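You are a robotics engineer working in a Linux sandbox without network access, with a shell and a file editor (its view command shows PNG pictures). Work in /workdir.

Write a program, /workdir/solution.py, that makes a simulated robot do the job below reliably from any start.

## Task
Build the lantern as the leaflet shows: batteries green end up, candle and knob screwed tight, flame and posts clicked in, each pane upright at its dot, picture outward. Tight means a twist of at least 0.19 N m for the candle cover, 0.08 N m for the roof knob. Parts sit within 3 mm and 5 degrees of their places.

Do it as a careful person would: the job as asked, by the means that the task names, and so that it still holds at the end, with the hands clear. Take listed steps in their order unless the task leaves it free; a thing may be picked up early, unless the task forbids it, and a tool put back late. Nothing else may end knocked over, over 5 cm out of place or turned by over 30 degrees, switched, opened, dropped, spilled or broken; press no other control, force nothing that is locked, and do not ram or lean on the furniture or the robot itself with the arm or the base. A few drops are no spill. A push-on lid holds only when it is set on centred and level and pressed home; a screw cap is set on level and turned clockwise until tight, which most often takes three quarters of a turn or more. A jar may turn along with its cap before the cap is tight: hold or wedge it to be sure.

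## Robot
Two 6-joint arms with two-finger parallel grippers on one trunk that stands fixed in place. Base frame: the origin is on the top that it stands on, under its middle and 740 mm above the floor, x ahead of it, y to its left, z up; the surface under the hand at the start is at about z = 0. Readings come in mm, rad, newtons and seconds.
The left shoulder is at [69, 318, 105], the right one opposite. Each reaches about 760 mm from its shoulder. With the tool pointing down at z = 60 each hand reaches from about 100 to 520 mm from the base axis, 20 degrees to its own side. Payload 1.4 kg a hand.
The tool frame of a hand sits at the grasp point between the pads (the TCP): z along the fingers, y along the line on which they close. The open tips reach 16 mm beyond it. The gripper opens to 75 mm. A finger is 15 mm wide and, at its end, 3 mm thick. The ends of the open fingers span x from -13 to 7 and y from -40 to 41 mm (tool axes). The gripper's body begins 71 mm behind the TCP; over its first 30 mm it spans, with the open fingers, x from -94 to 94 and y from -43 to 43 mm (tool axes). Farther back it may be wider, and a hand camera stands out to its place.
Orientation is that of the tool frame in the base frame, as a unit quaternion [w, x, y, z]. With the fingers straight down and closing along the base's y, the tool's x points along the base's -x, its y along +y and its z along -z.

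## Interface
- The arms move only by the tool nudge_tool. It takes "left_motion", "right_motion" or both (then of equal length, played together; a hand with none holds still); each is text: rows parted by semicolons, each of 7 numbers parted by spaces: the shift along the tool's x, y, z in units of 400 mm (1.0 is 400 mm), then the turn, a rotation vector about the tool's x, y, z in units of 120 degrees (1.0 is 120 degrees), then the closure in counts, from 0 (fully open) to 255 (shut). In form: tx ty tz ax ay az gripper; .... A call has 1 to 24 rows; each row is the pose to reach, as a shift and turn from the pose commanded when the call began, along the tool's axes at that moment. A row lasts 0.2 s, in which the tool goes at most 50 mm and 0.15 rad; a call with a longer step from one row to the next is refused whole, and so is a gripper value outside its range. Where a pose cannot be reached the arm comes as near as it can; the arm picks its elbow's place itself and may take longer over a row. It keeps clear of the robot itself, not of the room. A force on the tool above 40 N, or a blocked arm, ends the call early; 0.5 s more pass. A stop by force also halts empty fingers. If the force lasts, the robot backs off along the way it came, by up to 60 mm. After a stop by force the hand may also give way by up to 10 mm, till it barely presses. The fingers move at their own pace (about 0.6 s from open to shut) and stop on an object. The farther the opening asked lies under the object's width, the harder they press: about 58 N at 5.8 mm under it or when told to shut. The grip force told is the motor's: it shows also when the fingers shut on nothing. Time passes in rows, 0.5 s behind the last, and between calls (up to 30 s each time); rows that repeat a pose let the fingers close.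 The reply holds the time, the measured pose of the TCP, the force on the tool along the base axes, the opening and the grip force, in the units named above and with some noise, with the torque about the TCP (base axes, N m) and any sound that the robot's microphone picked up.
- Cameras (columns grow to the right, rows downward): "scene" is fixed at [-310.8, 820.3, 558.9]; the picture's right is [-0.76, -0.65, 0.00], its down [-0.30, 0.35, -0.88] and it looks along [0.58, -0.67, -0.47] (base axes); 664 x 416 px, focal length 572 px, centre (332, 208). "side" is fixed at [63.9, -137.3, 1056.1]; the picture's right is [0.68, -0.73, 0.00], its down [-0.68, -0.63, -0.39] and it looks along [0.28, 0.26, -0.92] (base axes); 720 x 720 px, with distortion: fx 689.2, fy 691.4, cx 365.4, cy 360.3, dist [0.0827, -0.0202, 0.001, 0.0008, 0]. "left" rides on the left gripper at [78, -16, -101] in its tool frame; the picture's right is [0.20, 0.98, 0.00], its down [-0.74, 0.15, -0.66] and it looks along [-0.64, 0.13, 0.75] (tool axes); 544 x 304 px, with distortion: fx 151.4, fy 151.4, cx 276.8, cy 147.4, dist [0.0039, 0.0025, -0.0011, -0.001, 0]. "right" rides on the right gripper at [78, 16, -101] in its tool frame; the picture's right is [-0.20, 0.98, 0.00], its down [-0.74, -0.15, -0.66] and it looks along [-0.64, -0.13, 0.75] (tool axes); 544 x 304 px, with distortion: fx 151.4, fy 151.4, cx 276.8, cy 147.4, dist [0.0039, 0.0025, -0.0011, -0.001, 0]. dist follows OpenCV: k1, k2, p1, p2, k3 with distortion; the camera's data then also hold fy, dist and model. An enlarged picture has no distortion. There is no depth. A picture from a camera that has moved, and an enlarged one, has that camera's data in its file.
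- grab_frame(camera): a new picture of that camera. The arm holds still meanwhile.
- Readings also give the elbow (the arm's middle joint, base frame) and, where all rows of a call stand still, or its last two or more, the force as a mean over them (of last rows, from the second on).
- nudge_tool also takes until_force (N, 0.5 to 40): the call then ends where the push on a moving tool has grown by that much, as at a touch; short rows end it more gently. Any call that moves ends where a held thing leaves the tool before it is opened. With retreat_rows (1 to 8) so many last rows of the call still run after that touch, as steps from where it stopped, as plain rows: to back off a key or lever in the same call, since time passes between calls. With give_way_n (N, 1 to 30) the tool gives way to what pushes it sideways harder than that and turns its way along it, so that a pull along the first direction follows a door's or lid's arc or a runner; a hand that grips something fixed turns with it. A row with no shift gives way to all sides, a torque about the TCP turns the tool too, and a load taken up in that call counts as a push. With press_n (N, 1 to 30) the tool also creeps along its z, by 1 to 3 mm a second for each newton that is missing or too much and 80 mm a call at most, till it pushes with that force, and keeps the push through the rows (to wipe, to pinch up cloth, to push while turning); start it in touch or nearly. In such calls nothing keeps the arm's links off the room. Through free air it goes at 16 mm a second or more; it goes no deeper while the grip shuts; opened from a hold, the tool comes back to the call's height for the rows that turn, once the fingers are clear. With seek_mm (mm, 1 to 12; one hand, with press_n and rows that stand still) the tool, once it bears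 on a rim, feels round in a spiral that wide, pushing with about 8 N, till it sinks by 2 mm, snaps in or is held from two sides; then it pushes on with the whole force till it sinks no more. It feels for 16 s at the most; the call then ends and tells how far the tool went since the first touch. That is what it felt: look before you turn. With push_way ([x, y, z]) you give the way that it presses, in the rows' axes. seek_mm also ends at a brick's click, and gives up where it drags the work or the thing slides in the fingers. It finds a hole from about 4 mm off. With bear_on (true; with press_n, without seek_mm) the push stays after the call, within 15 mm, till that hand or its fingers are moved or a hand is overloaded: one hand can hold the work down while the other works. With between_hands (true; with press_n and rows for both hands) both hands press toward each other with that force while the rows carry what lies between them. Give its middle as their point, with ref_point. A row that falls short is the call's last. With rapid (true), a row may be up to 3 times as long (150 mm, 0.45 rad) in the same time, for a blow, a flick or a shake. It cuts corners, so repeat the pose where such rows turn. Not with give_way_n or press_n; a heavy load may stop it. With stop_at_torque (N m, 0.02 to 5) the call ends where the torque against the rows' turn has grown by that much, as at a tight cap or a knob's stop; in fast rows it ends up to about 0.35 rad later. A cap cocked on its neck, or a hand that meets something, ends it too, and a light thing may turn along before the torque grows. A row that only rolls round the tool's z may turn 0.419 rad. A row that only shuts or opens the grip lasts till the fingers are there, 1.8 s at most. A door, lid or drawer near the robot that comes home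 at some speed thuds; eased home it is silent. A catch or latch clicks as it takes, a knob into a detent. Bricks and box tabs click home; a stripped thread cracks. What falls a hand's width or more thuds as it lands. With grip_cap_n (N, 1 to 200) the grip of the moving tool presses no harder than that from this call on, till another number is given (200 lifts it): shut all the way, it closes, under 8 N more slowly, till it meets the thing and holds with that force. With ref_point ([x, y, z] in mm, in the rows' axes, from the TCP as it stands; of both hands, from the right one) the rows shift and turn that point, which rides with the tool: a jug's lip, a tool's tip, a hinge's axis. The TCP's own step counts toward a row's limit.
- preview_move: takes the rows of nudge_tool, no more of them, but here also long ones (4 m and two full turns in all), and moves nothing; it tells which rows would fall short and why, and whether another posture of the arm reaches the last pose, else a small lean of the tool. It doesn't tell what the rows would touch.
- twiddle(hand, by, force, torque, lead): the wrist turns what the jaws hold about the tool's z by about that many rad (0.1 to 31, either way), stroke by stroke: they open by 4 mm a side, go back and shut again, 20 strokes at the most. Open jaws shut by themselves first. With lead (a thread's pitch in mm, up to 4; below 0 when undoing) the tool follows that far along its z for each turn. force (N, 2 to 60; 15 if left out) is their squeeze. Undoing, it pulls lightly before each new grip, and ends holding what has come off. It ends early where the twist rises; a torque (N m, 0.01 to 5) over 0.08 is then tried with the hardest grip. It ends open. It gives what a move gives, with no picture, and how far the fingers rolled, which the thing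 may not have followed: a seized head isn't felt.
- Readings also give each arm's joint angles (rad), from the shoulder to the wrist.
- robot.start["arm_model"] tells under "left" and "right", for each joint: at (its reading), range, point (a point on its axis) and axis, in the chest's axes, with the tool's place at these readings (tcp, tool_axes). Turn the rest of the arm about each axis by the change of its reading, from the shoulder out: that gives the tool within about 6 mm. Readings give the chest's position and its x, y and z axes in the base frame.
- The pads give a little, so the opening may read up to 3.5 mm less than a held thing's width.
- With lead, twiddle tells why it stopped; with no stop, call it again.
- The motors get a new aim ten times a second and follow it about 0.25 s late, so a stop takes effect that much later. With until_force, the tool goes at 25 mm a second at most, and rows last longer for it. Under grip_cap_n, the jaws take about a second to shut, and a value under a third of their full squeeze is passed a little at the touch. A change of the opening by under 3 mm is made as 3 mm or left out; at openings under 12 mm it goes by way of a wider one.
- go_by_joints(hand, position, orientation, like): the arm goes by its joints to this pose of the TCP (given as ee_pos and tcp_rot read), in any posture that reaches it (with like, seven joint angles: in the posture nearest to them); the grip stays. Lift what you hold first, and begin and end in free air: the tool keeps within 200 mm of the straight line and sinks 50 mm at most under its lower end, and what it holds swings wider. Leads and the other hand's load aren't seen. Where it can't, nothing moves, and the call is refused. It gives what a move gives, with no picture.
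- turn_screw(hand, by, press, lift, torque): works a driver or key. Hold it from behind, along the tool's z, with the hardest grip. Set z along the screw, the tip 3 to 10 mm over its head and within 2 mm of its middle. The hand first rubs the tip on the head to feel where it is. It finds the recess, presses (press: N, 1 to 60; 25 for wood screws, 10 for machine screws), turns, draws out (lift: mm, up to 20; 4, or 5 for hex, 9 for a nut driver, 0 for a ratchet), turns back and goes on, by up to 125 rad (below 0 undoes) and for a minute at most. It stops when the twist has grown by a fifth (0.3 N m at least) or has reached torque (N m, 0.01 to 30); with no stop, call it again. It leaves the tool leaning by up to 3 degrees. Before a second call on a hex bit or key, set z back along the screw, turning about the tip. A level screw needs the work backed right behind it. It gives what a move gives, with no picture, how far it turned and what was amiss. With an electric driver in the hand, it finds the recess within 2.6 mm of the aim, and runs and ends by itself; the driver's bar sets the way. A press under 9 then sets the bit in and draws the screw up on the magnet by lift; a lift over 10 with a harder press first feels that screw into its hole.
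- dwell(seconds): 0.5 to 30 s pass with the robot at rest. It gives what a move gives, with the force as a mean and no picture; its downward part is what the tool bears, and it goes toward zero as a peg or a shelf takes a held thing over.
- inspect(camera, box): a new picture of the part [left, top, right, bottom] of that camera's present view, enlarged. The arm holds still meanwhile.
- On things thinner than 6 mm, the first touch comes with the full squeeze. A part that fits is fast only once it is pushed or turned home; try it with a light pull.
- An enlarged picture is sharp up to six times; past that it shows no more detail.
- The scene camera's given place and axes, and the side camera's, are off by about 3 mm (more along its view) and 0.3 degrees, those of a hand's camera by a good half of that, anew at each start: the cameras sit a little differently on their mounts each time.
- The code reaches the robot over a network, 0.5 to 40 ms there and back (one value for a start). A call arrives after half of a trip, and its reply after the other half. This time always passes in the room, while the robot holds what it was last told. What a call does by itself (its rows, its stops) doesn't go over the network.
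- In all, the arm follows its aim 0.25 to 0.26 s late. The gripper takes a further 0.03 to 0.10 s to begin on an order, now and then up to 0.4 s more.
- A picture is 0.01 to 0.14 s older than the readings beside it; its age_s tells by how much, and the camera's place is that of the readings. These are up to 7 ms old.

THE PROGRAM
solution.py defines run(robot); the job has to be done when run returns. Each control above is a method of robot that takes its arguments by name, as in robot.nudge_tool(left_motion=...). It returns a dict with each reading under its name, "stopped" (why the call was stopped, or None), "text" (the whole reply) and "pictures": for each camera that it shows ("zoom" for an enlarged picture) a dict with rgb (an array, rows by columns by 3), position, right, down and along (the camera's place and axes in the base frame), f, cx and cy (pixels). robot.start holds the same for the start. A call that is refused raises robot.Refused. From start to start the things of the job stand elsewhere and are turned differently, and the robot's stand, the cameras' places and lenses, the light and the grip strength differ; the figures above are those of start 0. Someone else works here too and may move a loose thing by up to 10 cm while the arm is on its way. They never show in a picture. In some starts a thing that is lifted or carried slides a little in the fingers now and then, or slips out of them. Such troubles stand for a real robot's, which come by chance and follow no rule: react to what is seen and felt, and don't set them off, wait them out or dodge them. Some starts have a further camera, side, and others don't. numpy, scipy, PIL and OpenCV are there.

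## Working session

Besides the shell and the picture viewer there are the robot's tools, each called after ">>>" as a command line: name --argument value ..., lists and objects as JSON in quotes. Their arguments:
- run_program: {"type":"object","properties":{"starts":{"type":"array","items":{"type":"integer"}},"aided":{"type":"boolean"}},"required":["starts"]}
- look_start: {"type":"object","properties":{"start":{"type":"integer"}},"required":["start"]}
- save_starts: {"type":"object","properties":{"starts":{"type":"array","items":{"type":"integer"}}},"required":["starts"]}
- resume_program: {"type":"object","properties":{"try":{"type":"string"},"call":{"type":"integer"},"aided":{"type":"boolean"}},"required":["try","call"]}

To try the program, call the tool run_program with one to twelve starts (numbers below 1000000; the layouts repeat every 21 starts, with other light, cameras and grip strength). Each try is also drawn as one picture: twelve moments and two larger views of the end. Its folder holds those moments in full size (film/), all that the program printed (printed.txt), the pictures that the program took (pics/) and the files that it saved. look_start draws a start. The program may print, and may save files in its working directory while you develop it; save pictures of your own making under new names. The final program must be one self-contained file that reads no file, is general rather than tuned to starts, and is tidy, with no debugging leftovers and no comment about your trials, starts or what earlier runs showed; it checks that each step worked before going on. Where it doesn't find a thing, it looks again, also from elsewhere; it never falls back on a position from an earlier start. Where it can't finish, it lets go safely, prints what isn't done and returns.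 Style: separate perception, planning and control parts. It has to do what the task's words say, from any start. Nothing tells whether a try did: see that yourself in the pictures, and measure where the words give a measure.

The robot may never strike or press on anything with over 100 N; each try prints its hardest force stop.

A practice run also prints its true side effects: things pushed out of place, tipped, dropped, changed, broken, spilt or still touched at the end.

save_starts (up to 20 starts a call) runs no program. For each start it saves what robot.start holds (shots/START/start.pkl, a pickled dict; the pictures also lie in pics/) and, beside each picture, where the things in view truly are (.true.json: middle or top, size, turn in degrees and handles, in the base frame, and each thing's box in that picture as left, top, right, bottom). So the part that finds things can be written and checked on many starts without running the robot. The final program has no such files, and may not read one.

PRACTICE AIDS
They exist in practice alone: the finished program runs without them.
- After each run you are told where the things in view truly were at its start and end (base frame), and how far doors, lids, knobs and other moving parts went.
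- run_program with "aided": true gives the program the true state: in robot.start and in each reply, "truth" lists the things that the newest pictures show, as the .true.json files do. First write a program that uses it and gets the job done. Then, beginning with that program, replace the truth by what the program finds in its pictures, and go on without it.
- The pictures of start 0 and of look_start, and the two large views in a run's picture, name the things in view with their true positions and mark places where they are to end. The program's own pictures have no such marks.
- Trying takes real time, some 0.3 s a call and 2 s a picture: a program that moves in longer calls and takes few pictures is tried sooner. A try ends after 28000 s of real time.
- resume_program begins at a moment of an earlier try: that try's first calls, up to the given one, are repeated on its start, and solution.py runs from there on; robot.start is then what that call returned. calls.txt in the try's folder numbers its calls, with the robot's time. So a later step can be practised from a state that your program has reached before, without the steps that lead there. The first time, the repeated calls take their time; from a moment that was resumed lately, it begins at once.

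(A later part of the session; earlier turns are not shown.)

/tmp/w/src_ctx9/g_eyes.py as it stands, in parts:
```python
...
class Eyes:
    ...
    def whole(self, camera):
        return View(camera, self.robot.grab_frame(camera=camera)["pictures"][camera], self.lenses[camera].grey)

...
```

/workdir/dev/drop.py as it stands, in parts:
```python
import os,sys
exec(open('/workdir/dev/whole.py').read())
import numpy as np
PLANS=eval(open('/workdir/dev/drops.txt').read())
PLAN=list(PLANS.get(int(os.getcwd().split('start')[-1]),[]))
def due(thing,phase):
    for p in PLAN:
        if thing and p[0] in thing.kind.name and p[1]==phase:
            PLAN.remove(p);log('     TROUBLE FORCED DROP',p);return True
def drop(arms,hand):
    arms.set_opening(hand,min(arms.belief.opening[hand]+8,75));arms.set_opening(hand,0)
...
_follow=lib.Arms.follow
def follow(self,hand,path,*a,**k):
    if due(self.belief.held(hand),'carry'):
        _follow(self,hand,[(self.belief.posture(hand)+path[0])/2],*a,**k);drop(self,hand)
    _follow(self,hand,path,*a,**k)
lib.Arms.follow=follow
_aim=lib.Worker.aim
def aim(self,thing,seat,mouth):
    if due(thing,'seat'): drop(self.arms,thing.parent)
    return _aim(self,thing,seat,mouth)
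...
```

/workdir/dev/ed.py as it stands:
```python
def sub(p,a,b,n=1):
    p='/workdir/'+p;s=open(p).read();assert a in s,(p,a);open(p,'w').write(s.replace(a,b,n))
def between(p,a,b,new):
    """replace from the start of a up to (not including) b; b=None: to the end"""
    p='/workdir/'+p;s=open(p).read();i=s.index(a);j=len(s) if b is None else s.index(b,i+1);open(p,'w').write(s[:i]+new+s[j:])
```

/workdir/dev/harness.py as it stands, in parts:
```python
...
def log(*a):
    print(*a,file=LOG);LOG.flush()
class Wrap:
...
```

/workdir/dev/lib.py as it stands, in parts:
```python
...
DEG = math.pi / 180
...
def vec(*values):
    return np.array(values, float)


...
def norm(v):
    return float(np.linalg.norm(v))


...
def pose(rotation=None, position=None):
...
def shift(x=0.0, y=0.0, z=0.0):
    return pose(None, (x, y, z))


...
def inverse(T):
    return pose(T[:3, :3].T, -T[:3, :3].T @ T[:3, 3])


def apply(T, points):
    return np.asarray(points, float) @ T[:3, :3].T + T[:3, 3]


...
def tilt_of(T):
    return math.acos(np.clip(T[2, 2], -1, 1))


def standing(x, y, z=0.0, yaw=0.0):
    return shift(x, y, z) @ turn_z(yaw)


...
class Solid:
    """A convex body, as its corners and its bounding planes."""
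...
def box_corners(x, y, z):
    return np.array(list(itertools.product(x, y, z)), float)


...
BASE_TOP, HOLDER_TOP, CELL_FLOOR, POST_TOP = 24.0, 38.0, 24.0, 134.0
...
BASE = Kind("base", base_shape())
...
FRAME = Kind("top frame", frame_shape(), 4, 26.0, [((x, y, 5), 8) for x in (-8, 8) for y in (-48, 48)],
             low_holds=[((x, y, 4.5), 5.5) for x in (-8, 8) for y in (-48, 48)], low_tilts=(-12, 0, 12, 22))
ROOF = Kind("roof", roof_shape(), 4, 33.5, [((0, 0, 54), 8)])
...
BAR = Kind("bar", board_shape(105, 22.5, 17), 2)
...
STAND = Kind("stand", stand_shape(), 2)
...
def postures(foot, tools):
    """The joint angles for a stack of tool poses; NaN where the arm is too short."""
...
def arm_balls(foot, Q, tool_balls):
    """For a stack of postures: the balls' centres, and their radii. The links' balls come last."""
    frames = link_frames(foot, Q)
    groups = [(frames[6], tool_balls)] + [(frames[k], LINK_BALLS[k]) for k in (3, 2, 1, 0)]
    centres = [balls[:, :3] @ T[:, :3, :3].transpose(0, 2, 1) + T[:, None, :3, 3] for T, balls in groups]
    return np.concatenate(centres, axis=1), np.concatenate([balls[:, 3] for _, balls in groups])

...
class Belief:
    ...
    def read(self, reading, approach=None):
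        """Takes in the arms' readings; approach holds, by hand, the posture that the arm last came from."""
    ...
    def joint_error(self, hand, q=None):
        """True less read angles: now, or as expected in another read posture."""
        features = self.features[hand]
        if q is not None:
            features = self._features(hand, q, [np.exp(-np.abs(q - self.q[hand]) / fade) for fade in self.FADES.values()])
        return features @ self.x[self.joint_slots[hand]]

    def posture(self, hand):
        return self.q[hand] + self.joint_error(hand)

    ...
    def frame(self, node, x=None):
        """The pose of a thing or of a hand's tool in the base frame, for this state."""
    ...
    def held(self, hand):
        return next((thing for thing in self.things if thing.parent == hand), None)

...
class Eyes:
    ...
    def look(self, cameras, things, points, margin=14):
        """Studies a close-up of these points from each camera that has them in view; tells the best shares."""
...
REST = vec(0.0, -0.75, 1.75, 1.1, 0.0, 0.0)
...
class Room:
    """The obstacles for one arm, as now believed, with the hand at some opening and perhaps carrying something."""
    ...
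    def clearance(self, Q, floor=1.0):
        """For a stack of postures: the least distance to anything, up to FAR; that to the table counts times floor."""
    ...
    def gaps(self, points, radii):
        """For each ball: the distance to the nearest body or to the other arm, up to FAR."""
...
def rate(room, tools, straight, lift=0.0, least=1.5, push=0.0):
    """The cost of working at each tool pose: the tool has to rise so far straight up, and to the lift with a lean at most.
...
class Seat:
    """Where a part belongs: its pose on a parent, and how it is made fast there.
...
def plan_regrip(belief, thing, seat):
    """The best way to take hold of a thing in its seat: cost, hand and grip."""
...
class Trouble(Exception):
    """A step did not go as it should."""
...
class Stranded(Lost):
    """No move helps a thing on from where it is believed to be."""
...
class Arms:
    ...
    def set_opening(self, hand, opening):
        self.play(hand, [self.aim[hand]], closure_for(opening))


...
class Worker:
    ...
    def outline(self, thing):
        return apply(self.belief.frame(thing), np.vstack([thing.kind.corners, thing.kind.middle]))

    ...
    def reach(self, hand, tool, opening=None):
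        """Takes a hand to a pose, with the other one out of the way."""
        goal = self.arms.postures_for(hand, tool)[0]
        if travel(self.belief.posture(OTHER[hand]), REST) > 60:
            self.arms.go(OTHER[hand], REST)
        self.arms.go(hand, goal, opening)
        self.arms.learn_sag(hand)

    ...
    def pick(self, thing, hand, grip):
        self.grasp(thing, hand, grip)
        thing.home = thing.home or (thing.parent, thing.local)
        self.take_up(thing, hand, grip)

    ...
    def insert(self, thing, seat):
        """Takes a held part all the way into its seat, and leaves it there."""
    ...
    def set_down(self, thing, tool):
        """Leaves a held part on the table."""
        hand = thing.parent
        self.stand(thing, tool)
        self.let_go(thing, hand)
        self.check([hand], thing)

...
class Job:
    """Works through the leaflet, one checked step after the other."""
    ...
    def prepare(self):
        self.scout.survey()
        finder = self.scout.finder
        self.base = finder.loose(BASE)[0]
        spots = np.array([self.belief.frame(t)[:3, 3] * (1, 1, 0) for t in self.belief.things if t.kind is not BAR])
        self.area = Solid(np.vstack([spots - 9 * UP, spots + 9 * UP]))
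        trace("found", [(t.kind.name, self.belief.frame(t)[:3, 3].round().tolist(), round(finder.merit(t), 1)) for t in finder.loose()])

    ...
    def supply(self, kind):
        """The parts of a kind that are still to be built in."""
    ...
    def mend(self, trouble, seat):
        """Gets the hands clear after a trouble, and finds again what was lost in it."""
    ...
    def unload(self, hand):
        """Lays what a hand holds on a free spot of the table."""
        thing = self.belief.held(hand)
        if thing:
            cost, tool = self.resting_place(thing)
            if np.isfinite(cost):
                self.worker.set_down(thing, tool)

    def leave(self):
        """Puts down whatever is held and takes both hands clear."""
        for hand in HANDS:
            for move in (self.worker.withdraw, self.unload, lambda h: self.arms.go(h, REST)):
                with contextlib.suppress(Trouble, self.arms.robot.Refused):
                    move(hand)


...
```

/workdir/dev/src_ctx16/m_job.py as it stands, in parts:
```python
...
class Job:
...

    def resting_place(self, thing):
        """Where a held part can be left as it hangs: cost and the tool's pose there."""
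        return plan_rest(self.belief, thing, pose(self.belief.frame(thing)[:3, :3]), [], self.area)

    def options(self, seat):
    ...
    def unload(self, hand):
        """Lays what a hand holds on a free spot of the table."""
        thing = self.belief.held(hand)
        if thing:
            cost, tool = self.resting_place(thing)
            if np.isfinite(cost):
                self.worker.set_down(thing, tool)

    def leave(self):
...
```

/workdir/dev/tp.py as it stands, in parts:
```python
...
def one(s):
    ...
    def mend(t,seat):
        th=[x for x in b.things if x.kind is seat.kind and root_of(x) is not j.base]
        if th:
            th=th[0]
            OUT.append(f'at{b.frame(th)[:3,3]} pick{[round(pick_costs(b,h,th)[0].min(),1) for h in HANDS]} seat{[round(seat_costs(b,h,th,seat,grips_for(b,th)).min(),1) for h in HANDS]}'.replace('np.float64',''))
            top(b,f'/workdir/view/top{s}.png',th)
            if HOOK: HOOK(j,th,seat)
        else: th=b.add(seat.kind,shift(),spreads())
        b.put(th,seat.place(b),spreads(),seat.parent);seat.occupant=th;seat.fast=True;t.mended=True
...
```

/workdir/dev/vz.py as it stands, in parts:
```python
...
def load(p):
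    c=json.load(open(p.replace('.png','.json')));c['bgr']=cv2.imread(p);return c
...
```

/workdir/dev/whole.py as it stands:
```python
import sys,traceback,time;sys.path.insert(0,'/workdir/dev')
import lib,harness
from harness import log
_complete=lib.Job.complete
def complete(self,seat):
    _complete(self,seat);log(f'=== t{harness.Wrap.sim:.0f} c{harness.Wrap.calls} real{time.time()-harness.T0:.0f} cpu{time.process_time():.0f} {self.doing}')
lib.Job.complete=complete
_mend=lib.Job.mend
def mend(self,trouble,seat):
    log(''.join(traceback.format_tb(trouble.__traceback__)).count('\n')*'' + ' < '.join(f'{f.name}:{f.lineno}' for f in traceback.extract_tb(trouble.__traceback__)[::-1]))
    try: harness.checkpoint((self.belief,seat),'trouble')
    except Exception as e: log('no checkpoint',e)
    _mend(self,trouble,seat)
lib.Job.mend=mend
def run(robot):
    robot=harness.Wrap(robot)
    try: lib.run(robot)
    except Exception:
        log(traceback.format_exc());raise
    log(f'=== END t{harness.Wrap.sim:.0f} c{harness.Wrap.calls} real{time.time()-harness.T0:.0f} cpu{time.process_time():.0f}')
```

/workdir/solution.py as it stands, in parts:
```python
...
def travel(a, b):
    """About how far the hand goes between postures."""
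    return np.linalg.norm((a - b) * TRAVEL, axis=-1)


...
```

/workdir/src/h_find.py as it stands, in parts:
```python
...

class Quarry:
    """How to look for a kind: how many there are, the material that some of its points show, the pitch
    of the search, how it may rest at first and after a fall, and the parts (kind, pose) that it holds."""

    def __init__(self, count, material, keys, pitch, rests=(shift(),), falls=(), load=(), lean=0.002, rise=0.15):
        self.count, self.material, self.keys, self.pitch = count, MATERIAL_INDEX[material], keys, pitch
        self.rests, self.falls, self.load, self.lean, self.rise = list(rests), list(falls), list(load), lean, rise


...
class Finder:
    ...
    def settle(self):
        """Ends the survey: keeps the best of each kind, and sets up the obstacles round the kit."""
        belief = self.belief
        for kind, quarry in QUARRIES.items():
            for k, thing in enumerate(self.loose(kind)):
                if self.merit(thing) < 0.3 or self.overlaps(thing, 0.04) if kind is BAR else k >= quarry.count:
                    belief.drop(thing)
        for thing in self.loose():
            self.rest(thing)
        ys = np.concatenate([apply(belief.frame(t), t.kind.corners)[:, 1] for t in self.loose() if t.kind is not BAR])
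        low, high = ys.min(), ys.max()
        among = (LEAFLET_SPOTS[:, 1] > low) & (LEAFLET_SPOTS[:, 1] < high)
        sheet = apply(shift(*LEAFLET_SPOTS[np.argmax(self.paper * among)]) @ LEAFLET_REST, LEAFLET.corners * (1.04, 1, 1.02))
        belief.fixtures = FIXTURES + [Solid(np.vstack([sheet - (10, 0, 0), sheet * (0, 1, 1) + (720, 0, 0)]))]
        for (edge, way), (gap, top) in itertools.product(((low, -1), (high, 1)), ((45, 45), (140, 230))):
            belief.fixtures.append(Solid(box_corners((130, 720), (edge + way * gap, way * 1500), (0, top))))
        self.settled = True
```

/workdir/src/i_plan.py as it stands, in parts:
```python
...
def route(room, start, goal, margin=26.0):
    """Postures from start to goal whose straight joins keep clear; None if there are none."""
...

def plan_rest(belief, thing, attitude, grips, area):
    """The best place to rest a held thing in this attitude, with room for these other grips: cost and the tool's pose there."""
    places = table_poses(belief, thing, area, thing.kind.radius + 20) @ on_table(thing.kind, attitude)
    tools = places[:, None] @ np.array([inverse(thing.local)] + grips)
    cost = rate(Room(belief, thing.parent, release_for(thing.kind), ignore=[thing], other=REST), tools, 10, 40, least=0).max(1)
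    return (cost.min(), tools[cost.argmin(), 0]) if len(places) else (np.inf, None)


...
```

```bash
cd /workdir && cat > dev/falls.py <<'EOF'
import os,sys
exec(open('/workdir/dev/whole.py').read())
import numpy as np,math
from lib import *
START=int(os.getcwd().split('start')[-1]);rng=np.random.default_rng(START)
def take(job,thing,seat):
    for k in range(5):
        try:
            cost,hand,grip=plan_regrip(job.belief,thing,seat);log('TEST plan',thing.kind.name,cost,hand)
            if not np.isfinite(cost): raise Stranded(thing)
            job.worker.pick(thing,hand,grip)
            share=job.eyes.look([hand],[thing],job.worker.outline(thing)).get(thing,0)
            log('TEST picked',thing.kind.name,'share',share,'tries',k+1);return hand
        except (Trouble,job.arms.robot.Refused) as t:
            log('TEST trouble',repr(t))
            try: job.mend(t if isinstance(t,Trouble) else Trouble(t),seat)
            except Trouble as t: log('TEST trouble2',repr(t));return None
def run(robot):
    robot=harness.Wrap(robot);job=Job(robot);b=job.belief
    try:
        job.prepare()
        for kind in (FRAME,ROOF):
            thing=job.supply(kind)[0];seat=Seat(kind,job.base,shift(0,0,POST_TOP),(7,),1.1,[job.base]);home=b.frame(thing)[:3,3]
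            for n in range(4):
                hand=take(job,thing,seat)
                if hand is None: log('TEST FAIL pick',kind.name);break
                if n==3:
                    job.unload(hand);break
                props=[t for t in b.things if t.kind in ((STAND,BAR,BASE) if n else (STAND,))]
                for _ in range(200):
                    prop=props[rng.integers(len(props))];a=rng.uniform(0,7);r=rng.uniform(25,70) + 50*(prop.kind is BASE)
                    spot=b.frame(prop)[:3,3]+vec(r*math.cos(a),r*math.sin(a),rng.uniform(60,110))
                    tool=standing(*spot,rng.uniform(0,7))@inverse(thing.local)
                    others=[t for t in b.things if t.kind not in (STAND,BAR,BASE) and t is not thing and t.parent is None]
                    if rate(Room(b,hand,other=REST),tool,5,5,least=25)<4 and all(norm((b.frame(t)[:3,3]-spot)[:2])>80+0.6*t.kind.radius for t in others): break
                else: log('TEST no spot');job.unload(hand);break
                job.worker.reach(hand,tool);log('TEST FORCED drop',kind.name,'on',prop.kind.name,spot)
                try:
                    job.arms.set_opening(hand,b.opening[hand]+10);job.arms.set_opening(hand,0)
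                except Dropped as t:
                    t0=harness.Wrap.calls
                    try: job.mend(t,seat)
                    except Trouble as t: log('TEST FAIL find',repr(t));break
                    T=b.frame(thing);log('TEST found',kind.name,apply(T,kind.middle),'tilt',round(tilt_of(T)/DEG),'calls',harness.Wrap.calls-t0)
                else: log('TEST not dropped');job.unload(hand)
        job.leave()
    except Exception:
        log(traceback.format_exc())
EOF
cp dev/falls.py solution.py
```

```text
(no output)
```

>>> run_program --starts '[223,224,213,235]'

```text
start 223: the program ran to its end; ended at 254 s after 385 calls; force stops 0; side effects: lantern frame is still touched; lantern roof is still touched; picture: runs/067_start223/film.png
truly, at the start (base frame, mm): lantern base middle [236.0, 214.0, 19.0], turned -90.0 degrees; battery middle [47.0, -68.0, 25.0], turned 154.0 degrees; battery middle [82.0, -73.0, 25.0], turned 91.0 degrees; battery middle [305.0, 115.0, 25.0], turned 82.0 degrees; giraffe pane middle [256.0, 389.0, 60.0], turned -64.0 degrees; fish pane middle [278.0, 534.0, 60.0], turned -64.0 degrees; flower pane middle [207.0, 498.0, 60.0], turned -64.0 degrees; butterfly pane middle [331.0, 426.0, 60.0], turned -64.0 degrees; top frame middle [371.0, -89.0, 22.0], turned -83.0 degrees; lantern roof middle [411.0, 125.0, 35.0], turned -82.0 degrees; candle cover middle [104.0, 73.0, 31.0], turned -58.0 degrees; flame tip middle [409.0, 7.0, 6.0], turned 21.0 degrees; lantern post middle [427.0, 481.0, 71.0], turned -85.0 degrees; lantern post middle [431.0, 429.0, 71.0], turned -85.0 degrees; lantern post middle [436.0, 377.0, 71.0], turned -85.0 degrees; lantern post middle [440.0, 325.0, 71.0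], turned -85.0 degrees
truly, at the end (base frame, mm): lantern base middle [236.0, 214.0, 19.0], turned -90.0 degrees; battery middle [47.0, -68.0, 25.0], turned 154.0 degrees; battery middle [82.0, -73.0, 25.0], turned 91.0 degrees; battery middle [305.0, 115.0, 25.0], turned 82.0 degrees; giraffe pane middle [256.0, 389.0, 60.0], turned -64.0 degrees; fish pane middle [278.0, 534.0, 60.0], turned -64.0 degrees; flower pane middle [207.0, 498.0, 60.0], turned -64.0 degrees; butterfly pane middle [331.0, 426.0, 60.0], turned -64.0 degrees; top frame middle [249.0, -252.0, 332.0], turned -90.0 degrees; lantern roof middle [276.0, 299.0, 299.0], turned -90.0 degrees; candle cover middle [104.0, 73.0, 31.0], turned -58.0 degrees; flame tip middle [420.0, 10.0, 6.0], turned -60.0 degrees; lantern post middle [427.0, 481.0, 71.0], turned -85.0 degrees; lantern post middle [431.0, 429.0, 71.0], turned -85.0 degrees; lantern post middle [436.0, 377.0, 71.0], turned -85.0 degrees; lantern post middle [440.0, 325.0, 71.0], turned -85.0 degrees

start 224: the program ran to its end; ended at 332 s after 479 calls; force stops 0; side effects: lantern frame is still touched; lantern roof is still touched; picture: runs/067_start224/film.png
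truly, at the start (base frame, mm): lantern base middle [225.0, 174.0, 19.0], turned -84.0 degrees; battery middle [452.0, 305.0, 25.0], turned 111.0 degrees; battery middle [75.0, -156.0, 25.0], turned 177.0 degrees; battery middle [56.0, 146.0, 25.0], turned -65.0 degrees; giraffe pane middle [193.0, 347.0, 60.0], turned -84.0 degrees; fish pane middle [264.0, 475.0, 60.0], turned -84.0 degrees; flower pane middle [185.0, 466.0, 60.0], turned -84.0 degrees; butterfly pane middle [277.0, 356.0, 60.0], turned -84.0 degrees; top frame middle [399.0, -128.0, 22.0], turned -76.0 degrees; lantern roof middle [417.0, 162.0, 35.0], turned 80.0 degrees; candle cover middle [320.0, 20.0, 31.0], turned -75.0 degrees; flame tip middle [146.0, -86.0, 6.0], turned 56.0 degrees; lantern post middle [364.0, 510.0, 71.0], turned -85.0 degrees; lantern post middle [369.0, 459.0, 71.0], turned -85.0 degrees; lantern post middle [373.0, 407.0, 71.0], turned -85.0 degrees; lantern post middle [377.0, 355.0, 71.0], turned -85.0 degrees
truly, at the end (base frame, mm): lantern base middle [225.0, 174.0, 19.0], turned -84.0 degrees; battery middle [452.0, 305.0, 25.0], turned 111.0 degrees; battery middle [75.0, -156.0, 25.0], turned 177.0 degrees; battery middle [56.0, 146.0, 25.0], turned -65.0 degrees; giraffe pane middle [193.0, 347.0, 60.0], turned -84.0 degrees; fish pane middle [264.0, 475.0, 60.0], turned -84.0 degrees; flower pane middle [185.0, 466.0, 60.0], turned -84.0 degrees; butterfly pane middle [277.0, 356.0, 60.0], turned -84.0 degrees; top frame middle [237.0, 343.0, 316.0], turned 0.0 degrees; lantern roof middle [261.0, -296.0, 302.0], turned 91.0 degrees; candle cover middle [330.0, 19.0, 31.0], turned -68.0 degrees; flame tip middle [146.0, -86.0, 6.0], turned 56.0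 degrees; lantern post middle [364.0, 510.0, 71.0], turned -85.0 degrees; lantern post middle [369.0, 459.0, 71.0], turned -85.0 degrees; lantern post middle [373.0, 407.0, 71.0], turned -85.0 degrees; lantern post middle [377.0, 355.0, 71.0], turned -85.0 degrees

start 213: the program ran to its end; ended at 293 s after 355 calls; force stops 0; side effects: lantern frame is still touched; picture: runs/067_start213/film.png
truly, at the start (base frame, mm): lantern base middle [276.0, 205.0, 19.0], turned 172.0 degrees; battery middle [125.0, -58.0, 25.0], turned 1.0 degrees; battery middle [201.0, 82.0, 25.0], turned 163.0 degrees; battery middle [175.0, -62.0, 25.0], turned -125.0 degrees; giraffe pane middle [257.0, 365.0, 60.0], turned -70.0 degrees; fish pane middle [296.0, 506.0, 60.0], turned -70.0 degrees; flower pane middle [221.0, 479.0, 60.0], turned -70.0 degrees; butterfly pane middle [337.0, 393.0, 60.0], turned -70.0 degrees; top frame middle [462.0, -121.0, 22.0], turned -109.0 degrees; lantern roof middle [479.0, 105.0, 35.0], turned -90.0 degrees; candle cover middle [358.0, 52.0, 31.0], turned -64.0 degrees; flame tip middle [415.0, 260.0, 6.0], turned -89.0 degrees; lantern post middle [502.0, 535.0, 71.0], turned -108.0 degrees; lantern post middle [486.0, 486.0, 71.0], turned -108.0 degrees; lantern post middle [470.0, 436.0, 71.0], turned -108.0 degrees; lantern post middle [454.0, 387.0, 71.0], turned -108.0 degrees
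truly, at the end (base frame, mm): lantern base middle [276.0, 205.0, 19.0], turned 172.0 degrees; battery middle [125.0, -58.0, 25.0], turned 1.0 degrees; battery middle [201.0, 82.0, 25.0], turned 163.0 degrees; battery middle [175.0, -62.0, 25.0], turned -125.0 degrees; giraffe pane middle [257.0, 365.0, 60.0], turned -70.0 degrees; fish pane middle [296.0, 506.0, 60.0], turned -70.0 degrees; flower pane middle [221.0, 479.0, 60.0], turned -70.0 degrees; butterfly pane middle [337.0, 393.0, 60.0], turned -70.0 degrees; top frame middle [270.0, 346.0, 321.0], turned -90.0 degrees; lantern roof middle [328.0, -95.0, 47.0], turned 149.0 degrees; candle cover middle [358.0, 52.0, 31.0], turned -64.0 degrees; flame tip middle [415.0, 260.0, 6.0], turned -89.0 degrees; lantern post middle [502.0, 535.0, 71.0], turned -108.0 degrees; lantern post middle [486.0, 486.0, 71.0], turned -108.0 degrees; lantern post middle [470.0, 436.0, 71.0], turned -108.0 degrees; lantern post middle [454.0, 387.0, 71.0], turned -108.0 degrees

start 235: the program ran to its end; ended at 171 s after 261 calls; force stops 0; side effects: lantern frame is still touched; lantern roof is still touched; picture: runs/067_start235/film.png
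truly, at the start (base frame, mm): lantern base middle [307.0, -70.0, 19.0], turned -90.0 degrees; battery middle [352.0, -221.0, 25.0], turned 39.0 degrees; battery middle [316.0, -212.0, 25.0], turned -38.0 degrees; battery middle [149.0, -434.0, 25.0], turned 99.0 degrees; giraffe pane middle [272.0, 84.0, 60.0], turned -80.0 degrees; fish pane middle [333.0, 217.0, 60.0], turned -80.0 degrees; flower pane middle [255.0, 203.0, 60.0], turned -80.0 degrees; butterfly pane middle [355.0, 99.0, 60.0], turned -80.0 degrees; top frame middle [463.0, -382.0, 22.0], turned -62.0 degrees; lantern roof middle [470.0, -151.0, 35.0], turned 6.0 degrees; candle cover middle [139.0, -196.0, 31.0], turned -138.0 degrees; flame tip middle [319.0, -470.0, 6.0], turned -134.0 degrees; lantern post middle [526.0, 297.0, 71.0], turned -112.0 degrees; lantern post middle [507.0, 248.0, 71.0], turned -112.0 degrees; lantern post middle [487.0, 200.0, 71.0], turned -112.0 degrees; lantern post middle [468.0, 152.0, 71.0], turned -112.0 degrees
truly, at the end (base frame, mm): lantern base middle [307.0, -70.0, 19.0], turned -90.0 degrees; battery middle [352.0, -221.0, 25.0], turned 39.0 degrees; battery middle [316.0, -212.0, 25.0], turned -38.0 degrees; battery middle [149.0, -434.0, 25.0], turned 99.0 degrees; giraffe pane middle [272.0, 84.0, 60.0], turned -80.0 degrees; fish pane middle [333.0, 217.0, 60.0], turned -80.0 degrees; flower pane middle [255.0, 203.0, 60.0], turned -80.0 degrees; butterfly pane middle [355.0, 99.0, 60.0], turned -80.0 degrees; top frame middle [270.0, -251.0, 325.0], turned -90.0 degrees; lantern roof middle [281.0, 296.0, 300.0], turned 89.0 degrees; candle cover middle [139.0, -196.0, 31.0], turned -138.0 degrees; flame tip middle [319.0, -470.0, 6.0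], turned -134.0 degrees; lantern post middle [526.0, 297.0, 71.0], turned -112.0 degrees; lantern post middle [507.0, 248.0, 71.0], turned -112.0 degrees; lantern post middle [487.0, 200.0, 71.0], turned -112.0 degrees; lantern post middle [468.0, 152.0, 71.0], turned -112.0 degrees
```

```bash
cd /workdir; for s in 223 224 213 235; do echo "== $s"; grep "TEST\|Error\|File" runs/067_start$s/log.txt | cut -c1-170; done; sed -n '/^def turns/,/^def /p;/^def eased/,/^def /p' src/a_geometry.py | head -20
```

```text
== 223
TEST plan top frame 0.022412907543005314 right
TEST picked top frame share 0.9913793103448276 tries 1
TEST FORCED drop top frame on stand [ 311.74 -121.2    81.19]
TEST found top frame [ 318.31 -116.65   15.27] tilt 8 calls 23
TEST plan top frame 1.0988606356232284 right
TEST picked top frame share 0.9719626168224299 tries 1
TEST FORCED drop top frame on bar [250.6  -15.58  60.42]
TEST found top frame [249.66 -13.98  15.19] tilt 10 calls 22
TEST plan top frame 0.810118608982077 left
TEST picked top frame share 0.9734513274336283 tries 1
TEST FORCED drop top frame on stand [366.01 -49.08  86.55]
TEST found top frame [362.38 -46.79  20.39] tilt 12 calls 23
TEST plan top frame 0.01576116534298107 right
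TEST picked top frame share 0.9827586206896551 tries 1
TEST plan roof 0.19711079151174477 left
TEST picked roof share 0.9436619718309859 tries 1
TEST no spot
== 224
TEST plan top frame 0.010071594005815802 right
TEST picked top frame share 0.9565217391304348 tries 1
TEST FORCED drop top frame on stand [ 454.35 -158.25   72.79]
TEST found top frame [ 459.56 -151.01   15.47] tilt 11 calls 23
TEST plan top frame 1.2943702037767668 right
TEST picked top frame share 0.9910714285714286 tries 1
TEST FORCED drop top frame on bar [238.71   5.42 106.31]
TEST found top frame [245.53  17.43  21.68] tilt 1 calls 23
TEST plan top frame 1.2530270456536527 right
TEST picked top frame share 0.967479674796748 tries 1
TEST FORCED drop top frame on stand [ 388.11 -105.45   62.86]
TEST found top frame [ 347.82 -118.83   21.39] tilt 13 calls 23
TEST plan top frame 0.015359462049509472 left
TEST picked top frame share 0.8303571428571429 tries 1
TEST plan roof 0.545619923520625 right
TEST picked roof share 0.7721518987341772 tries 1
TEST FORCED drop roof on stand [455.92 -99.51  73.19]
TEST found roof [ 455.68 -122.95   52.66] tilt 2 calls 45
TEST plan roof 0.18764358010309107 right
TEST picked roof share 0.9166666666666666 tries 1
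TEST FORCED drop roof on stand [ 383.82 -135.29   93.62]
TEST found roof [ 394.38 -128.64   53.19] tilt 4 calls 33
TEST plan roof 0.19226656278525703 right
TEST picked roof share 0.875 tries 1
TEST FORCED drop roof on stand [ 420.74 -159.76   76.65]
TEST found roof [ 431.05 -177.64   42.49] tilt 9 calls 22
TEST plan roof 0.2211653241041603 right
TEST picked roof share 0.8333333333333334 tries 1
== 213
TEST plan top frame 0.04102175394005695 right
TEST trouble Trouble('no free way for the right arm')
TEST plan top frame 0.04414749589373989 right
TEST picked top frame share 0.9615384615384616 tries 2
TEST FORCED drop top frame on stand [402.63 -99.65 102.32]
TEST found top frame [ 390.82 -116.19   17.77] tilt 10 calls 22
TEST plan top frame 1.1333958164729072 left
TEST picked top frame share 0.9719626168224299 tries 1
TEST FORCED drop top frame on bar [286.29 -76.79  92.36]
TEST found top frame [287.01 -75.29  20.26] tilt 12 calls 23
TEST plan top frame 1.3696869696416156 left
TEST picked top frame share 0.9827586206896551 tries 1
TEST FORCED drop top frame on bar [249.59  -0.61 109.48]
TEST found top frame [249.92  -1.24  21.81] tilt 0 calls 24
TEST plan top frame 0.29775066330472827 left
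TEST picked top frame share 0.8518518518518519 tries 1
TEST plan roof 0.5995354159423039 right
TEST trouble Trouble('no free way for the right arm')
TEST plan roof 0.6643076256369043 right
TEST picked roof share 0.8767123287671232 tries 2
TEST FORCED drop roof on stand [ 488.8  -102.16   74.72]
TEST found roof [ 454.77 -102.9    51.82] tilt 4 calls 23
TEST plan roof 0.19354295940414615 right
TEST picked roof share 0.8732394366197183 tries 1
TEST FORCED drop roof on bar [306.79 -87.17  78.19]
TEST FAIL find Trouble('no free way for the right arm')
== 235
TEST plan top frame 0.0334972712949503 right
TEST picked top frame share 0.9615384615384616 tries 1
TEST FORCED drop top frame on stand [ 440.98 -381.11   63.32]
TEST found top frame [ 440.7  -380.98   21.95] tilt 0 calls 23
TEST plan top frame 0.11447962531586742 right
TEST picked top frame share 0.9595959595959596 tries 1
TEST FORCED drop top frame on bar [ 243.76 -293.74  105.66]
TEST found top frame [ 242.3  -291.52   20.04] tilt 15 calls 23
TEST plan top frame 2.0315066030691176 right
TEST picked top frame share 0.9819819819819819 tries 1
TEST FORCED drop top frame on stand [ 508.95 -361.36   85.78]
TEST found top frame [ 510.3  -361.     14.11] tilt 11 calls 22
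TEST plan top frame 0.9638405483290874 right
TEST picked top frame share 0.9568965517241379 tries 1
TEST plan roof 0.8406974854365512 left
TEST picked roof share 0.8378378378378378 tries 1
TEST no spot
def turns(axis, angles):
    """A stack of turns about axis 0, 1 or 2."""
    T = np.zeros((len(angles), 4, 4))
    a, b = (axis + 1) % 3, (axis + 2) % 3
    T[:, axis, axis] = T[:, 3, 3] = 1
    T[:, a, a] = T[:, b, b] = np.cos(angles)
    T[:, b, a] = np.sin(angles)
    T[:, a, b] = -T[:, b, a]
    return T
```

```bash
cd /workdir && grep -n -B4 -A6 "no free way" runs/067_start213/log.txt | cut -c1-260; ls runs/067_start213/cp; grep "found \[" runs/067_start213/log.txt | head -1 | sed 's/np.float64//g'
```

```text
234-     hunch bar 0.45 [265.  82.   0.]
235-     hunch bar 0.45 [475. 586.   0.]
236-     found [('top frame', [461.0, -122.0, 18.0], np.float64(4.1)), ('bar', [261.0, -37.0, 0.0], np.float64(3.7)), ('base', [273.0, 204.0, 0.0], np.float64(3.5)), ('battery', [198.0, 81.0, -0.0], np.float64(2.8)), ('post rack', [476.0, 461.0, -0.0], np.floa
237-TEST plan top frame 0.04102175394005695 right
238:TEST trouble Trouble('no free way for the right arm')
239-go:2336 < reach:2502 < straddle:2515 < grasp:2532 < pick:2558 < take:11
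240-=== CP 142 t79 real124 cpu27 trouble
241-TEST plan top frame 0.04414749589373989 right
242-  c143 t90.7 nudge_tool right rows24  pos [76.0, -28.1, 261.0] F [-3.4, -1.2, -2.1] M [0.12, -0.02, 0.0] w 44.0 0.1  
243-  c144 t95.2 nudge_tool right rows20  pos [411.9, -96.4, 74.1] F [-3.3, -2.4, -1.5] M [0.02, 0.04, -0.03] w 44.0 0.1  
244-  v0145_007 right f314 top frame:0.86 n [122] chi 1.7
--
414-  v0273_030 left f345 top frame:0.85 n [108] chi 0.0
415-TEST picked top frame share 0.8518518518518519 tries 1
416-TEST plan roof 0.5995354159423039 right
417-  c274 t213.0 nudge_tool left rows15  pos [258.7, 297.5, 321.2] F [-0.6, -2.2, -4.1] M [-0.08, -0.06, 0.06] w 25.2 54.0  
418:TEST trouble Trouble('no free way for the right arm')
419-go:2336 < reach:2502 < straddle:2515 < grasp:2532 < pick:2558 < take:11
420-=== CP 274 t213 real245 cpu52 trouble
421-TEST plan roof 0.6643076256369043 right
422-  c275 t222.6 nudge_tool right rows24  pos [399.6, 34.8, 287.1] F [-2.5, -3.0, -3.6] M [0.0, -0.01, 0.03] w 51.1 0.0  
423-  c276 t224.7 nudge_tool right rows8  pos [467.5, 120.0, 125.1] F [-6.0, -9.2, -2.9] M [0.0, -0.03, 0.01] w 51.1 0.1  
424-  v0277_031 right f247 roof:0.85 n [74] chi 2.5
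--
501-     hunch roof 0.54 [315.35 -95.59  11.95]
502-     hunch roof 0.4 [333.35 -65.59  29.94]
503-     hunch roof 0.39 [ 309.35 -125.59   34.34]
504-  c352 t279.9 nudge_tool left rows1  pos [258.6, 298.1, 321.7] F [0.3, 1.7, -0.8] M [-0.03, 0.0, -0.04] w 25.2 54.6  
505:TEST FAIL find Trouble('no free way for the right arm')
506-  c353 t283.3 nudge_tool left rows1  pos [258.6, 298.1, 321.7] F [-0.4, 1.3, 0.1] M [0.01, 0.0, -0.03] w 25.2 54.4  
507-  c354 t291.2 nudge_tool right rows24  pos [299.1, -257.8, 353.9] F [0.0, 0.7, -0.8] M [0.0, 0.0, 0.02] w 14.1 0.1  
508-  c355 t293.3 nudge_tool right rows8  pos [269.4, -302.4, 344.3] F [0.0, 0.3, 0.8] M [-0.03, 0.04, 0.01] w 14.1 0.1  
142.pkl
158.pkl
197.pkl
236.pkl
274.pkl
290.pkl
328.pkl
     found [('top frame', [461.0, -122.0, 18.0], (4.1)), ('bar', [261.0, -37.0, 0.0], (3.7)), ('base', [273.0, 204.0, 0.0], (3.5)), ('battery', [198.0, 81.0, -0.0], (2.8)), ('post rack', [476.0, 461.0, -0.0], (2.6)), ('battery', [122.0, -60.0, -0.0], (2.5)), ('candle cover', [356.0, 52.0, -0.0], (2.4)), ('battery', [173.0, -64.0, -0.0], (2.3)), ('flame', [415.0, 243.0, 6.0], (2.2)), ('roof', [478.0, 105.0, 0.0], (2.2)), ('pane rack', [273.0, 435.0, 0.0], (1.7)), ('bar', [205.0, -387.0, 0.0], (0.7)), ('knob', [163.0, -142.0, 0.0], (0.7))]
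```

```bash
mkdir -p /tmp/w && cd /workdir && cat > /tmp/t2.py <<'EOF'
import sys,os;sys.path.insert(0,'/workdir/dev');os.chdir('/tmp/w')
import lib,harness,numpy as np
from lib import *
belief,seat=harness.load('/workdir/runs/067_start213/cp/142.pkl')
room=Room(belief,'right',75)
q=belief.posture('right');print(q,room.clearance(q),belief.joint_error('right'))
for s in belief.fixtures: print(s.corners.min(0),s.corners.max(0))
f=[t for t in belief.things if t.kind is FRAME][0]
c,h,g=plan_regrip(belief,f,seat);goal=postures(room.foot,shift(0,0,40)@belief.frame(f)@g)[0];print(goal)
Q=np.linspace(q,goal,15);print(room.clearance(Q,0.36))
c,r=arm_balls(room.foot,q[None],room.tool_balls);g=room.gaps(c[0],r);k=np.argsort(g)[:6];print(np.column_stack([k,c[0][k],r[k],g[k]]),len(r))
EOF
python /tmp/t2.py
```

```text
[ 0.28 -0.49  2.01  1.34 -1.13  0.14] [45.] [-0.01  0.01  0.01  0.08 -0.01  0.01]
[-56. -56.   0.] [56. 56. 75.]
[-36. -36.   0.] [ 36.  36. 900.]
[ 10. 200.   0.] [112. 400.   4.]
[  10. -400.    0.] [ 112. -200.    4.]
[  705. -1200.     0.] [ 900. 1200.  900.]
[555.31 -50.09  -0.16] [720.   386.09 277.08]
[  130. -1500.     0.] [ 720.   -243.35   45.  ]
[  130. -1500.     0.] [ 720.   -338.35  230.  ]
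[130.   614.97   0.  ] [ 720. 1500.   45.]
[130.   709.97   0.  ] [ 720. 1500.  230.]
[ 0.58  0.59  1.27  1.29 -0.01 -0.66]
[45.   36.12 25.48 14.71  3.87 -4.24  1.44  7.6  14.19 21.17 28.5  33.35 28.91 24.46 19.98]
[[ 130.     79.66 -304.71   11.42   40.    -32.58]
 [ 132.     92.95 -300.3    98.59   55.    -16.95]
 [ 131.     79.22 -304.61   45.42   39.      2.42]
 [ 123.     73.49 -305.57  148.18   41.     15.51]
 [ 124.     60.46 -309.16  172.7    31.     38.54]
 [   4.    175.41 -120.96  222.7     1.83   45.  ]] 133
```

View /workdir/runs/067_start213/film.png

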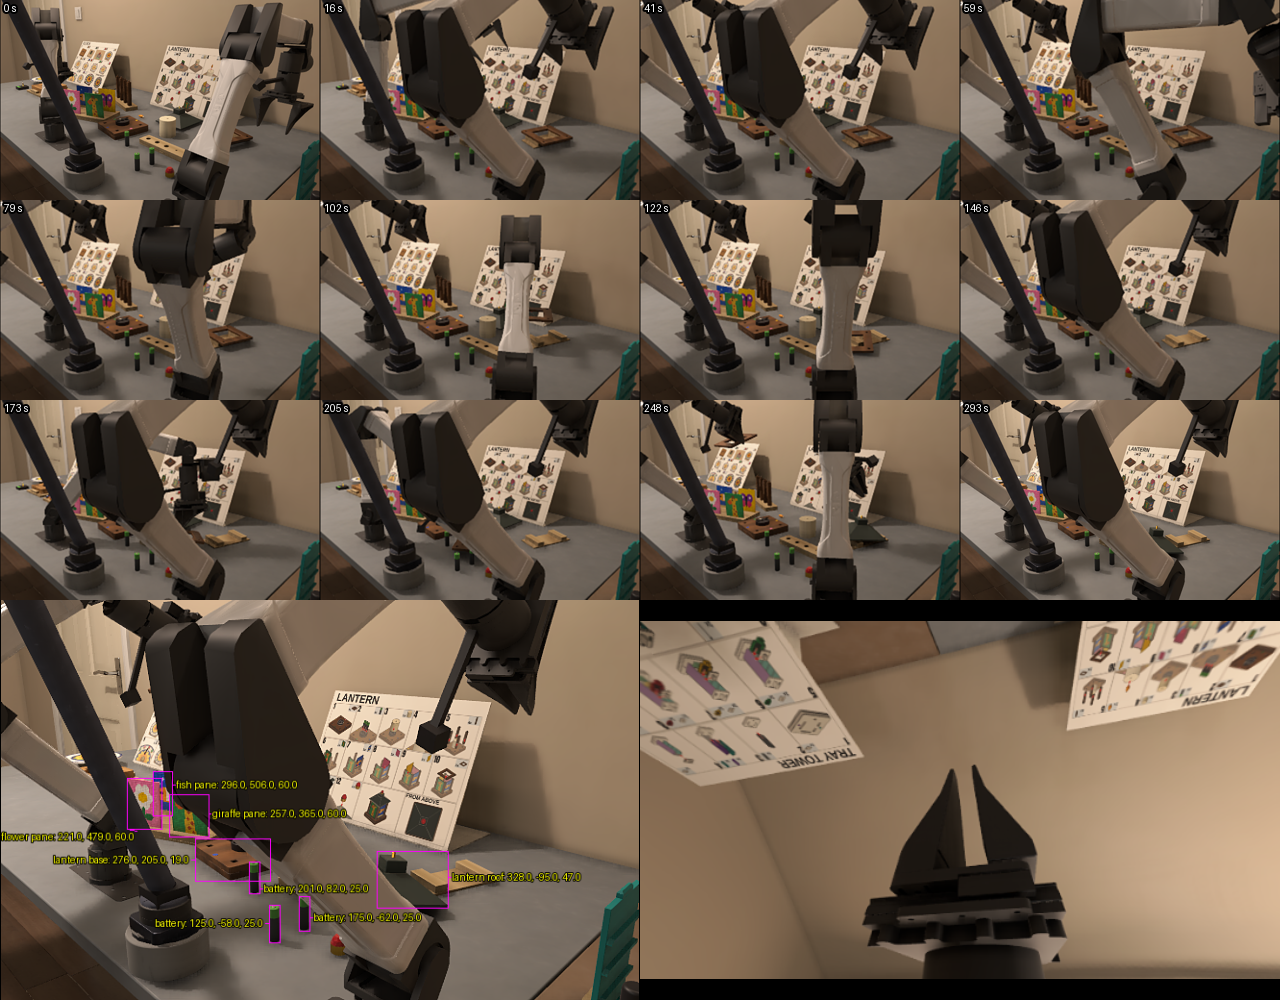

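```bash
cd /workdir && python - <<'EOF'
import sys; sys.path.insert(0,'dev')
from ed import sub
p='src/h_find.py'
sub(p,'''        for (edge, way), (gap, top) in itertools.product(((low, -1), (high, 1)), ((45, 45), (140, 230))):
            belief.fixtures.append(Solid(box_corners((130, 720), (edge + way * gap, way * 1500), (0, top))))
''','''        for edge, way in ((low, -1), (high, 1)):
            belief.fixtures += [keep_out(edge + 45 * way, way, 45, 130), keep_out(edge + 140 * way, way, 230, 250)]
''')
sub(p,'''class Quarry:''','''def keep_out(edge, way, top, front):
    """The room for other people's things, from an edge along y on; beside an arm's foot it begins at this front."""
    far = box_corners((130, 720), (way * max(way * edge, 450), way * 1500), (0, top))
    return Solid(np.vstack([far, box_corners((front, 720), (edge,), (0, top))]))


class Quarry:''')
p='src/i_plan.py'
sub(p,'''def plan_rest(belief, thing, attitude, grips, area):''','''def plan_rest(belief, thing, attitude, grips, area, spare=20.0):''')
sub(p,'''thing.kind.radius + 20) @ on_table''','''thing.kind.radius + spare) @ on_table''')
p='src/m_job.py'
sub(p,'''    def resting_place(self, thing):
        """Where a held part can be left as it hangs: cost and the tool's pose there."""
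        return plan_rest(self.belief, thing, pose(self.belief.frame(thing)[:3, :3]), [], self.area)
''','''    def resting_place(self, thing, spare=20.0):
        """Where a held part can be left as it hangs: cost and the tool's pose there."""
        return plan_rest(self.belief, thing, pose(self.belief.frame(thing)[:3, :3]), [], self.area, spare)
''')
sub(p,'''        """Lays what a hand holds on a free spot of the table."""
        thing = self.belief.held(hand)
        if thing:
            cost, tool = self.resting_place(thing)
            if np.isfinite(cost):
                self.worker.set_down(thing, tool)
''','''        """Lays what a hand holds on a free spot of the table, a tight one if need be."""
        for spare in (20, 0, -15):
            if thing := self.belief.held(hand):
                cost, tool = self.resting_place(thing, spare)
                if np.isfinite(cost):
                    self.worker.set_down(thing, tool)
''')
EOF
dev/build.sh; cat >> /tmp/t2.py <<'EOF'
belief.fixtures[-3]=keep_out(-338.35,-1,230,250);belief.fixtures[-1]=keep_out(709.9,1,230,250);belief.fixtures[-2]=keep_out(614.9,1,45,130);belief.fixtures[-4]=keep_out(-243,-1,45,130)
print(belief.fixtures[-3].planes,belief.fixtures[-1].planes)
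room=Room(belief,'right',75);print(room.clearance(Q,0.36));print(route(room,q,goal),route(room,REST,goal))
EOF
python /tmp/t2.py | tail -24
```

```text
[ 0.58  0.59  1.27  1.29 -0.01 -0.66]
[45.   36.12 25.48 14.71  3.87 -4.24  1.44  7.6  14.19 21.17 28.5  33.35 28.91 24.46 19.98]
[[ 130.     79.66 -304.71   11.42   40.    -32.58]
 [ 132.     92.95 -300.3    98.59   55.    -16.95]
 [ 131.     79.22 -304.61   45.42   39.      2.42]
 [ 123.     73.49 -305.57  148.18   41.     15.51]
 [ 124.     60.46 -309.16  172.7    31.     38.54]
 [   4.    175.41 -120.96  222.7     1.83   45.  ]] 133
[[   -1.       0.      -0.     130.  ]
 [   -0.68     0.73     0.     418.01]
 [   -0.      -1.       0.   -1500.  ]
 [    0.       0.      -1.      -0.  ]
 [    0.       0.       1.    -230.  ]
 [   -0.       1.      -0.     338.35]
 [    1.       0.       0.    -720.  ]] [[   -1.     -0.     -0.    130. ]
 [    0.     -1.      0.    709.9]
 [   -0.     -0.     -1.      0. ]
 [   -0.     -0.      1.   -230. ]
 [    0.      1.     -0.  -1500. ]
 [    1.     -0.     -0.   -720. ]]
[45.   45.   45.   45.   45.   45.   45.   45.   45.   42.18 37.77 33.35 28.91 24.46 19.98]
[[ 0.28 -0.49  2.01  1.34 -1.13  0.14]
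 [ 0.58  0.59  1.27  1.29 -0.01 -0.66]] [[ 0.   -0.75  1.75  1.1   0.    0.  ]
 [ 0.58  0.59  1.27  1.29 -0.01 -0.66]]
```

```bash
cd /workdir && python - <<'EOF'
import sys; sys.path.insert(0,'dev')
from ed import sub
sub('dev/drop.py','''def follow(self,hand,path,*a,**k):
''','''def follow(self,hand,path,*a,**k):
    held=self.belief.held(hand)
    for p in PLAN:
        if held and p[0] in held.kind.name and isinstance(p[1],float):
            due(held,p[1]);Q=np.vstack([self.belief.posture(hand),path]);s=np.append(0,np.cumsum(lib.travel(Q[1:],Q[:-1])));at=p[1]*s[-1]
            _follow(self,hand,list(Q[1:][s[1:]<at])+[np.array([np.interp(at,s,c) for c in Q.T])],*a,**k)
            log('     TROUBLE at',self.belief.frame(held)[:3,3]);drop(self,hand)
''')
open('dev/drops.txt','w').write(repr({
300:[('frame',0.3),('roof',0.5),('knob',0.4)],
301:[('frame',0.5),('roof',0.3),('knob',0.6)],
302:[('frame',0.6),('roof',0.2),('knob',0.8)],
303:[('frame',0.7),('roof',0.4),('knob',0.2)],
304:[('frame',0.8),('roof',0.6),('knob',0.5)],
305:[('frame',0.9),('roof',0.7),('knob',0.7)],
306:[('frame',0.2),('roof',0.8),('knob',0.9)],
307:[('frame',0.4),('roof',0.9),('knob',0.3)],
308:[('frame',0.15),('roof',0.35),('knob',0.95)],
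309:[('frame',0.96),('roof',0.15),('knob',0.65)],
310:[('frame',0.25),('roof',0.96),('knob',0.45)],
311:[('frame',0.45),('roof',0.25),('knob',0.85)]}))
EOF
cp dev/drop.py solution.py
```

```text
(no output)
```

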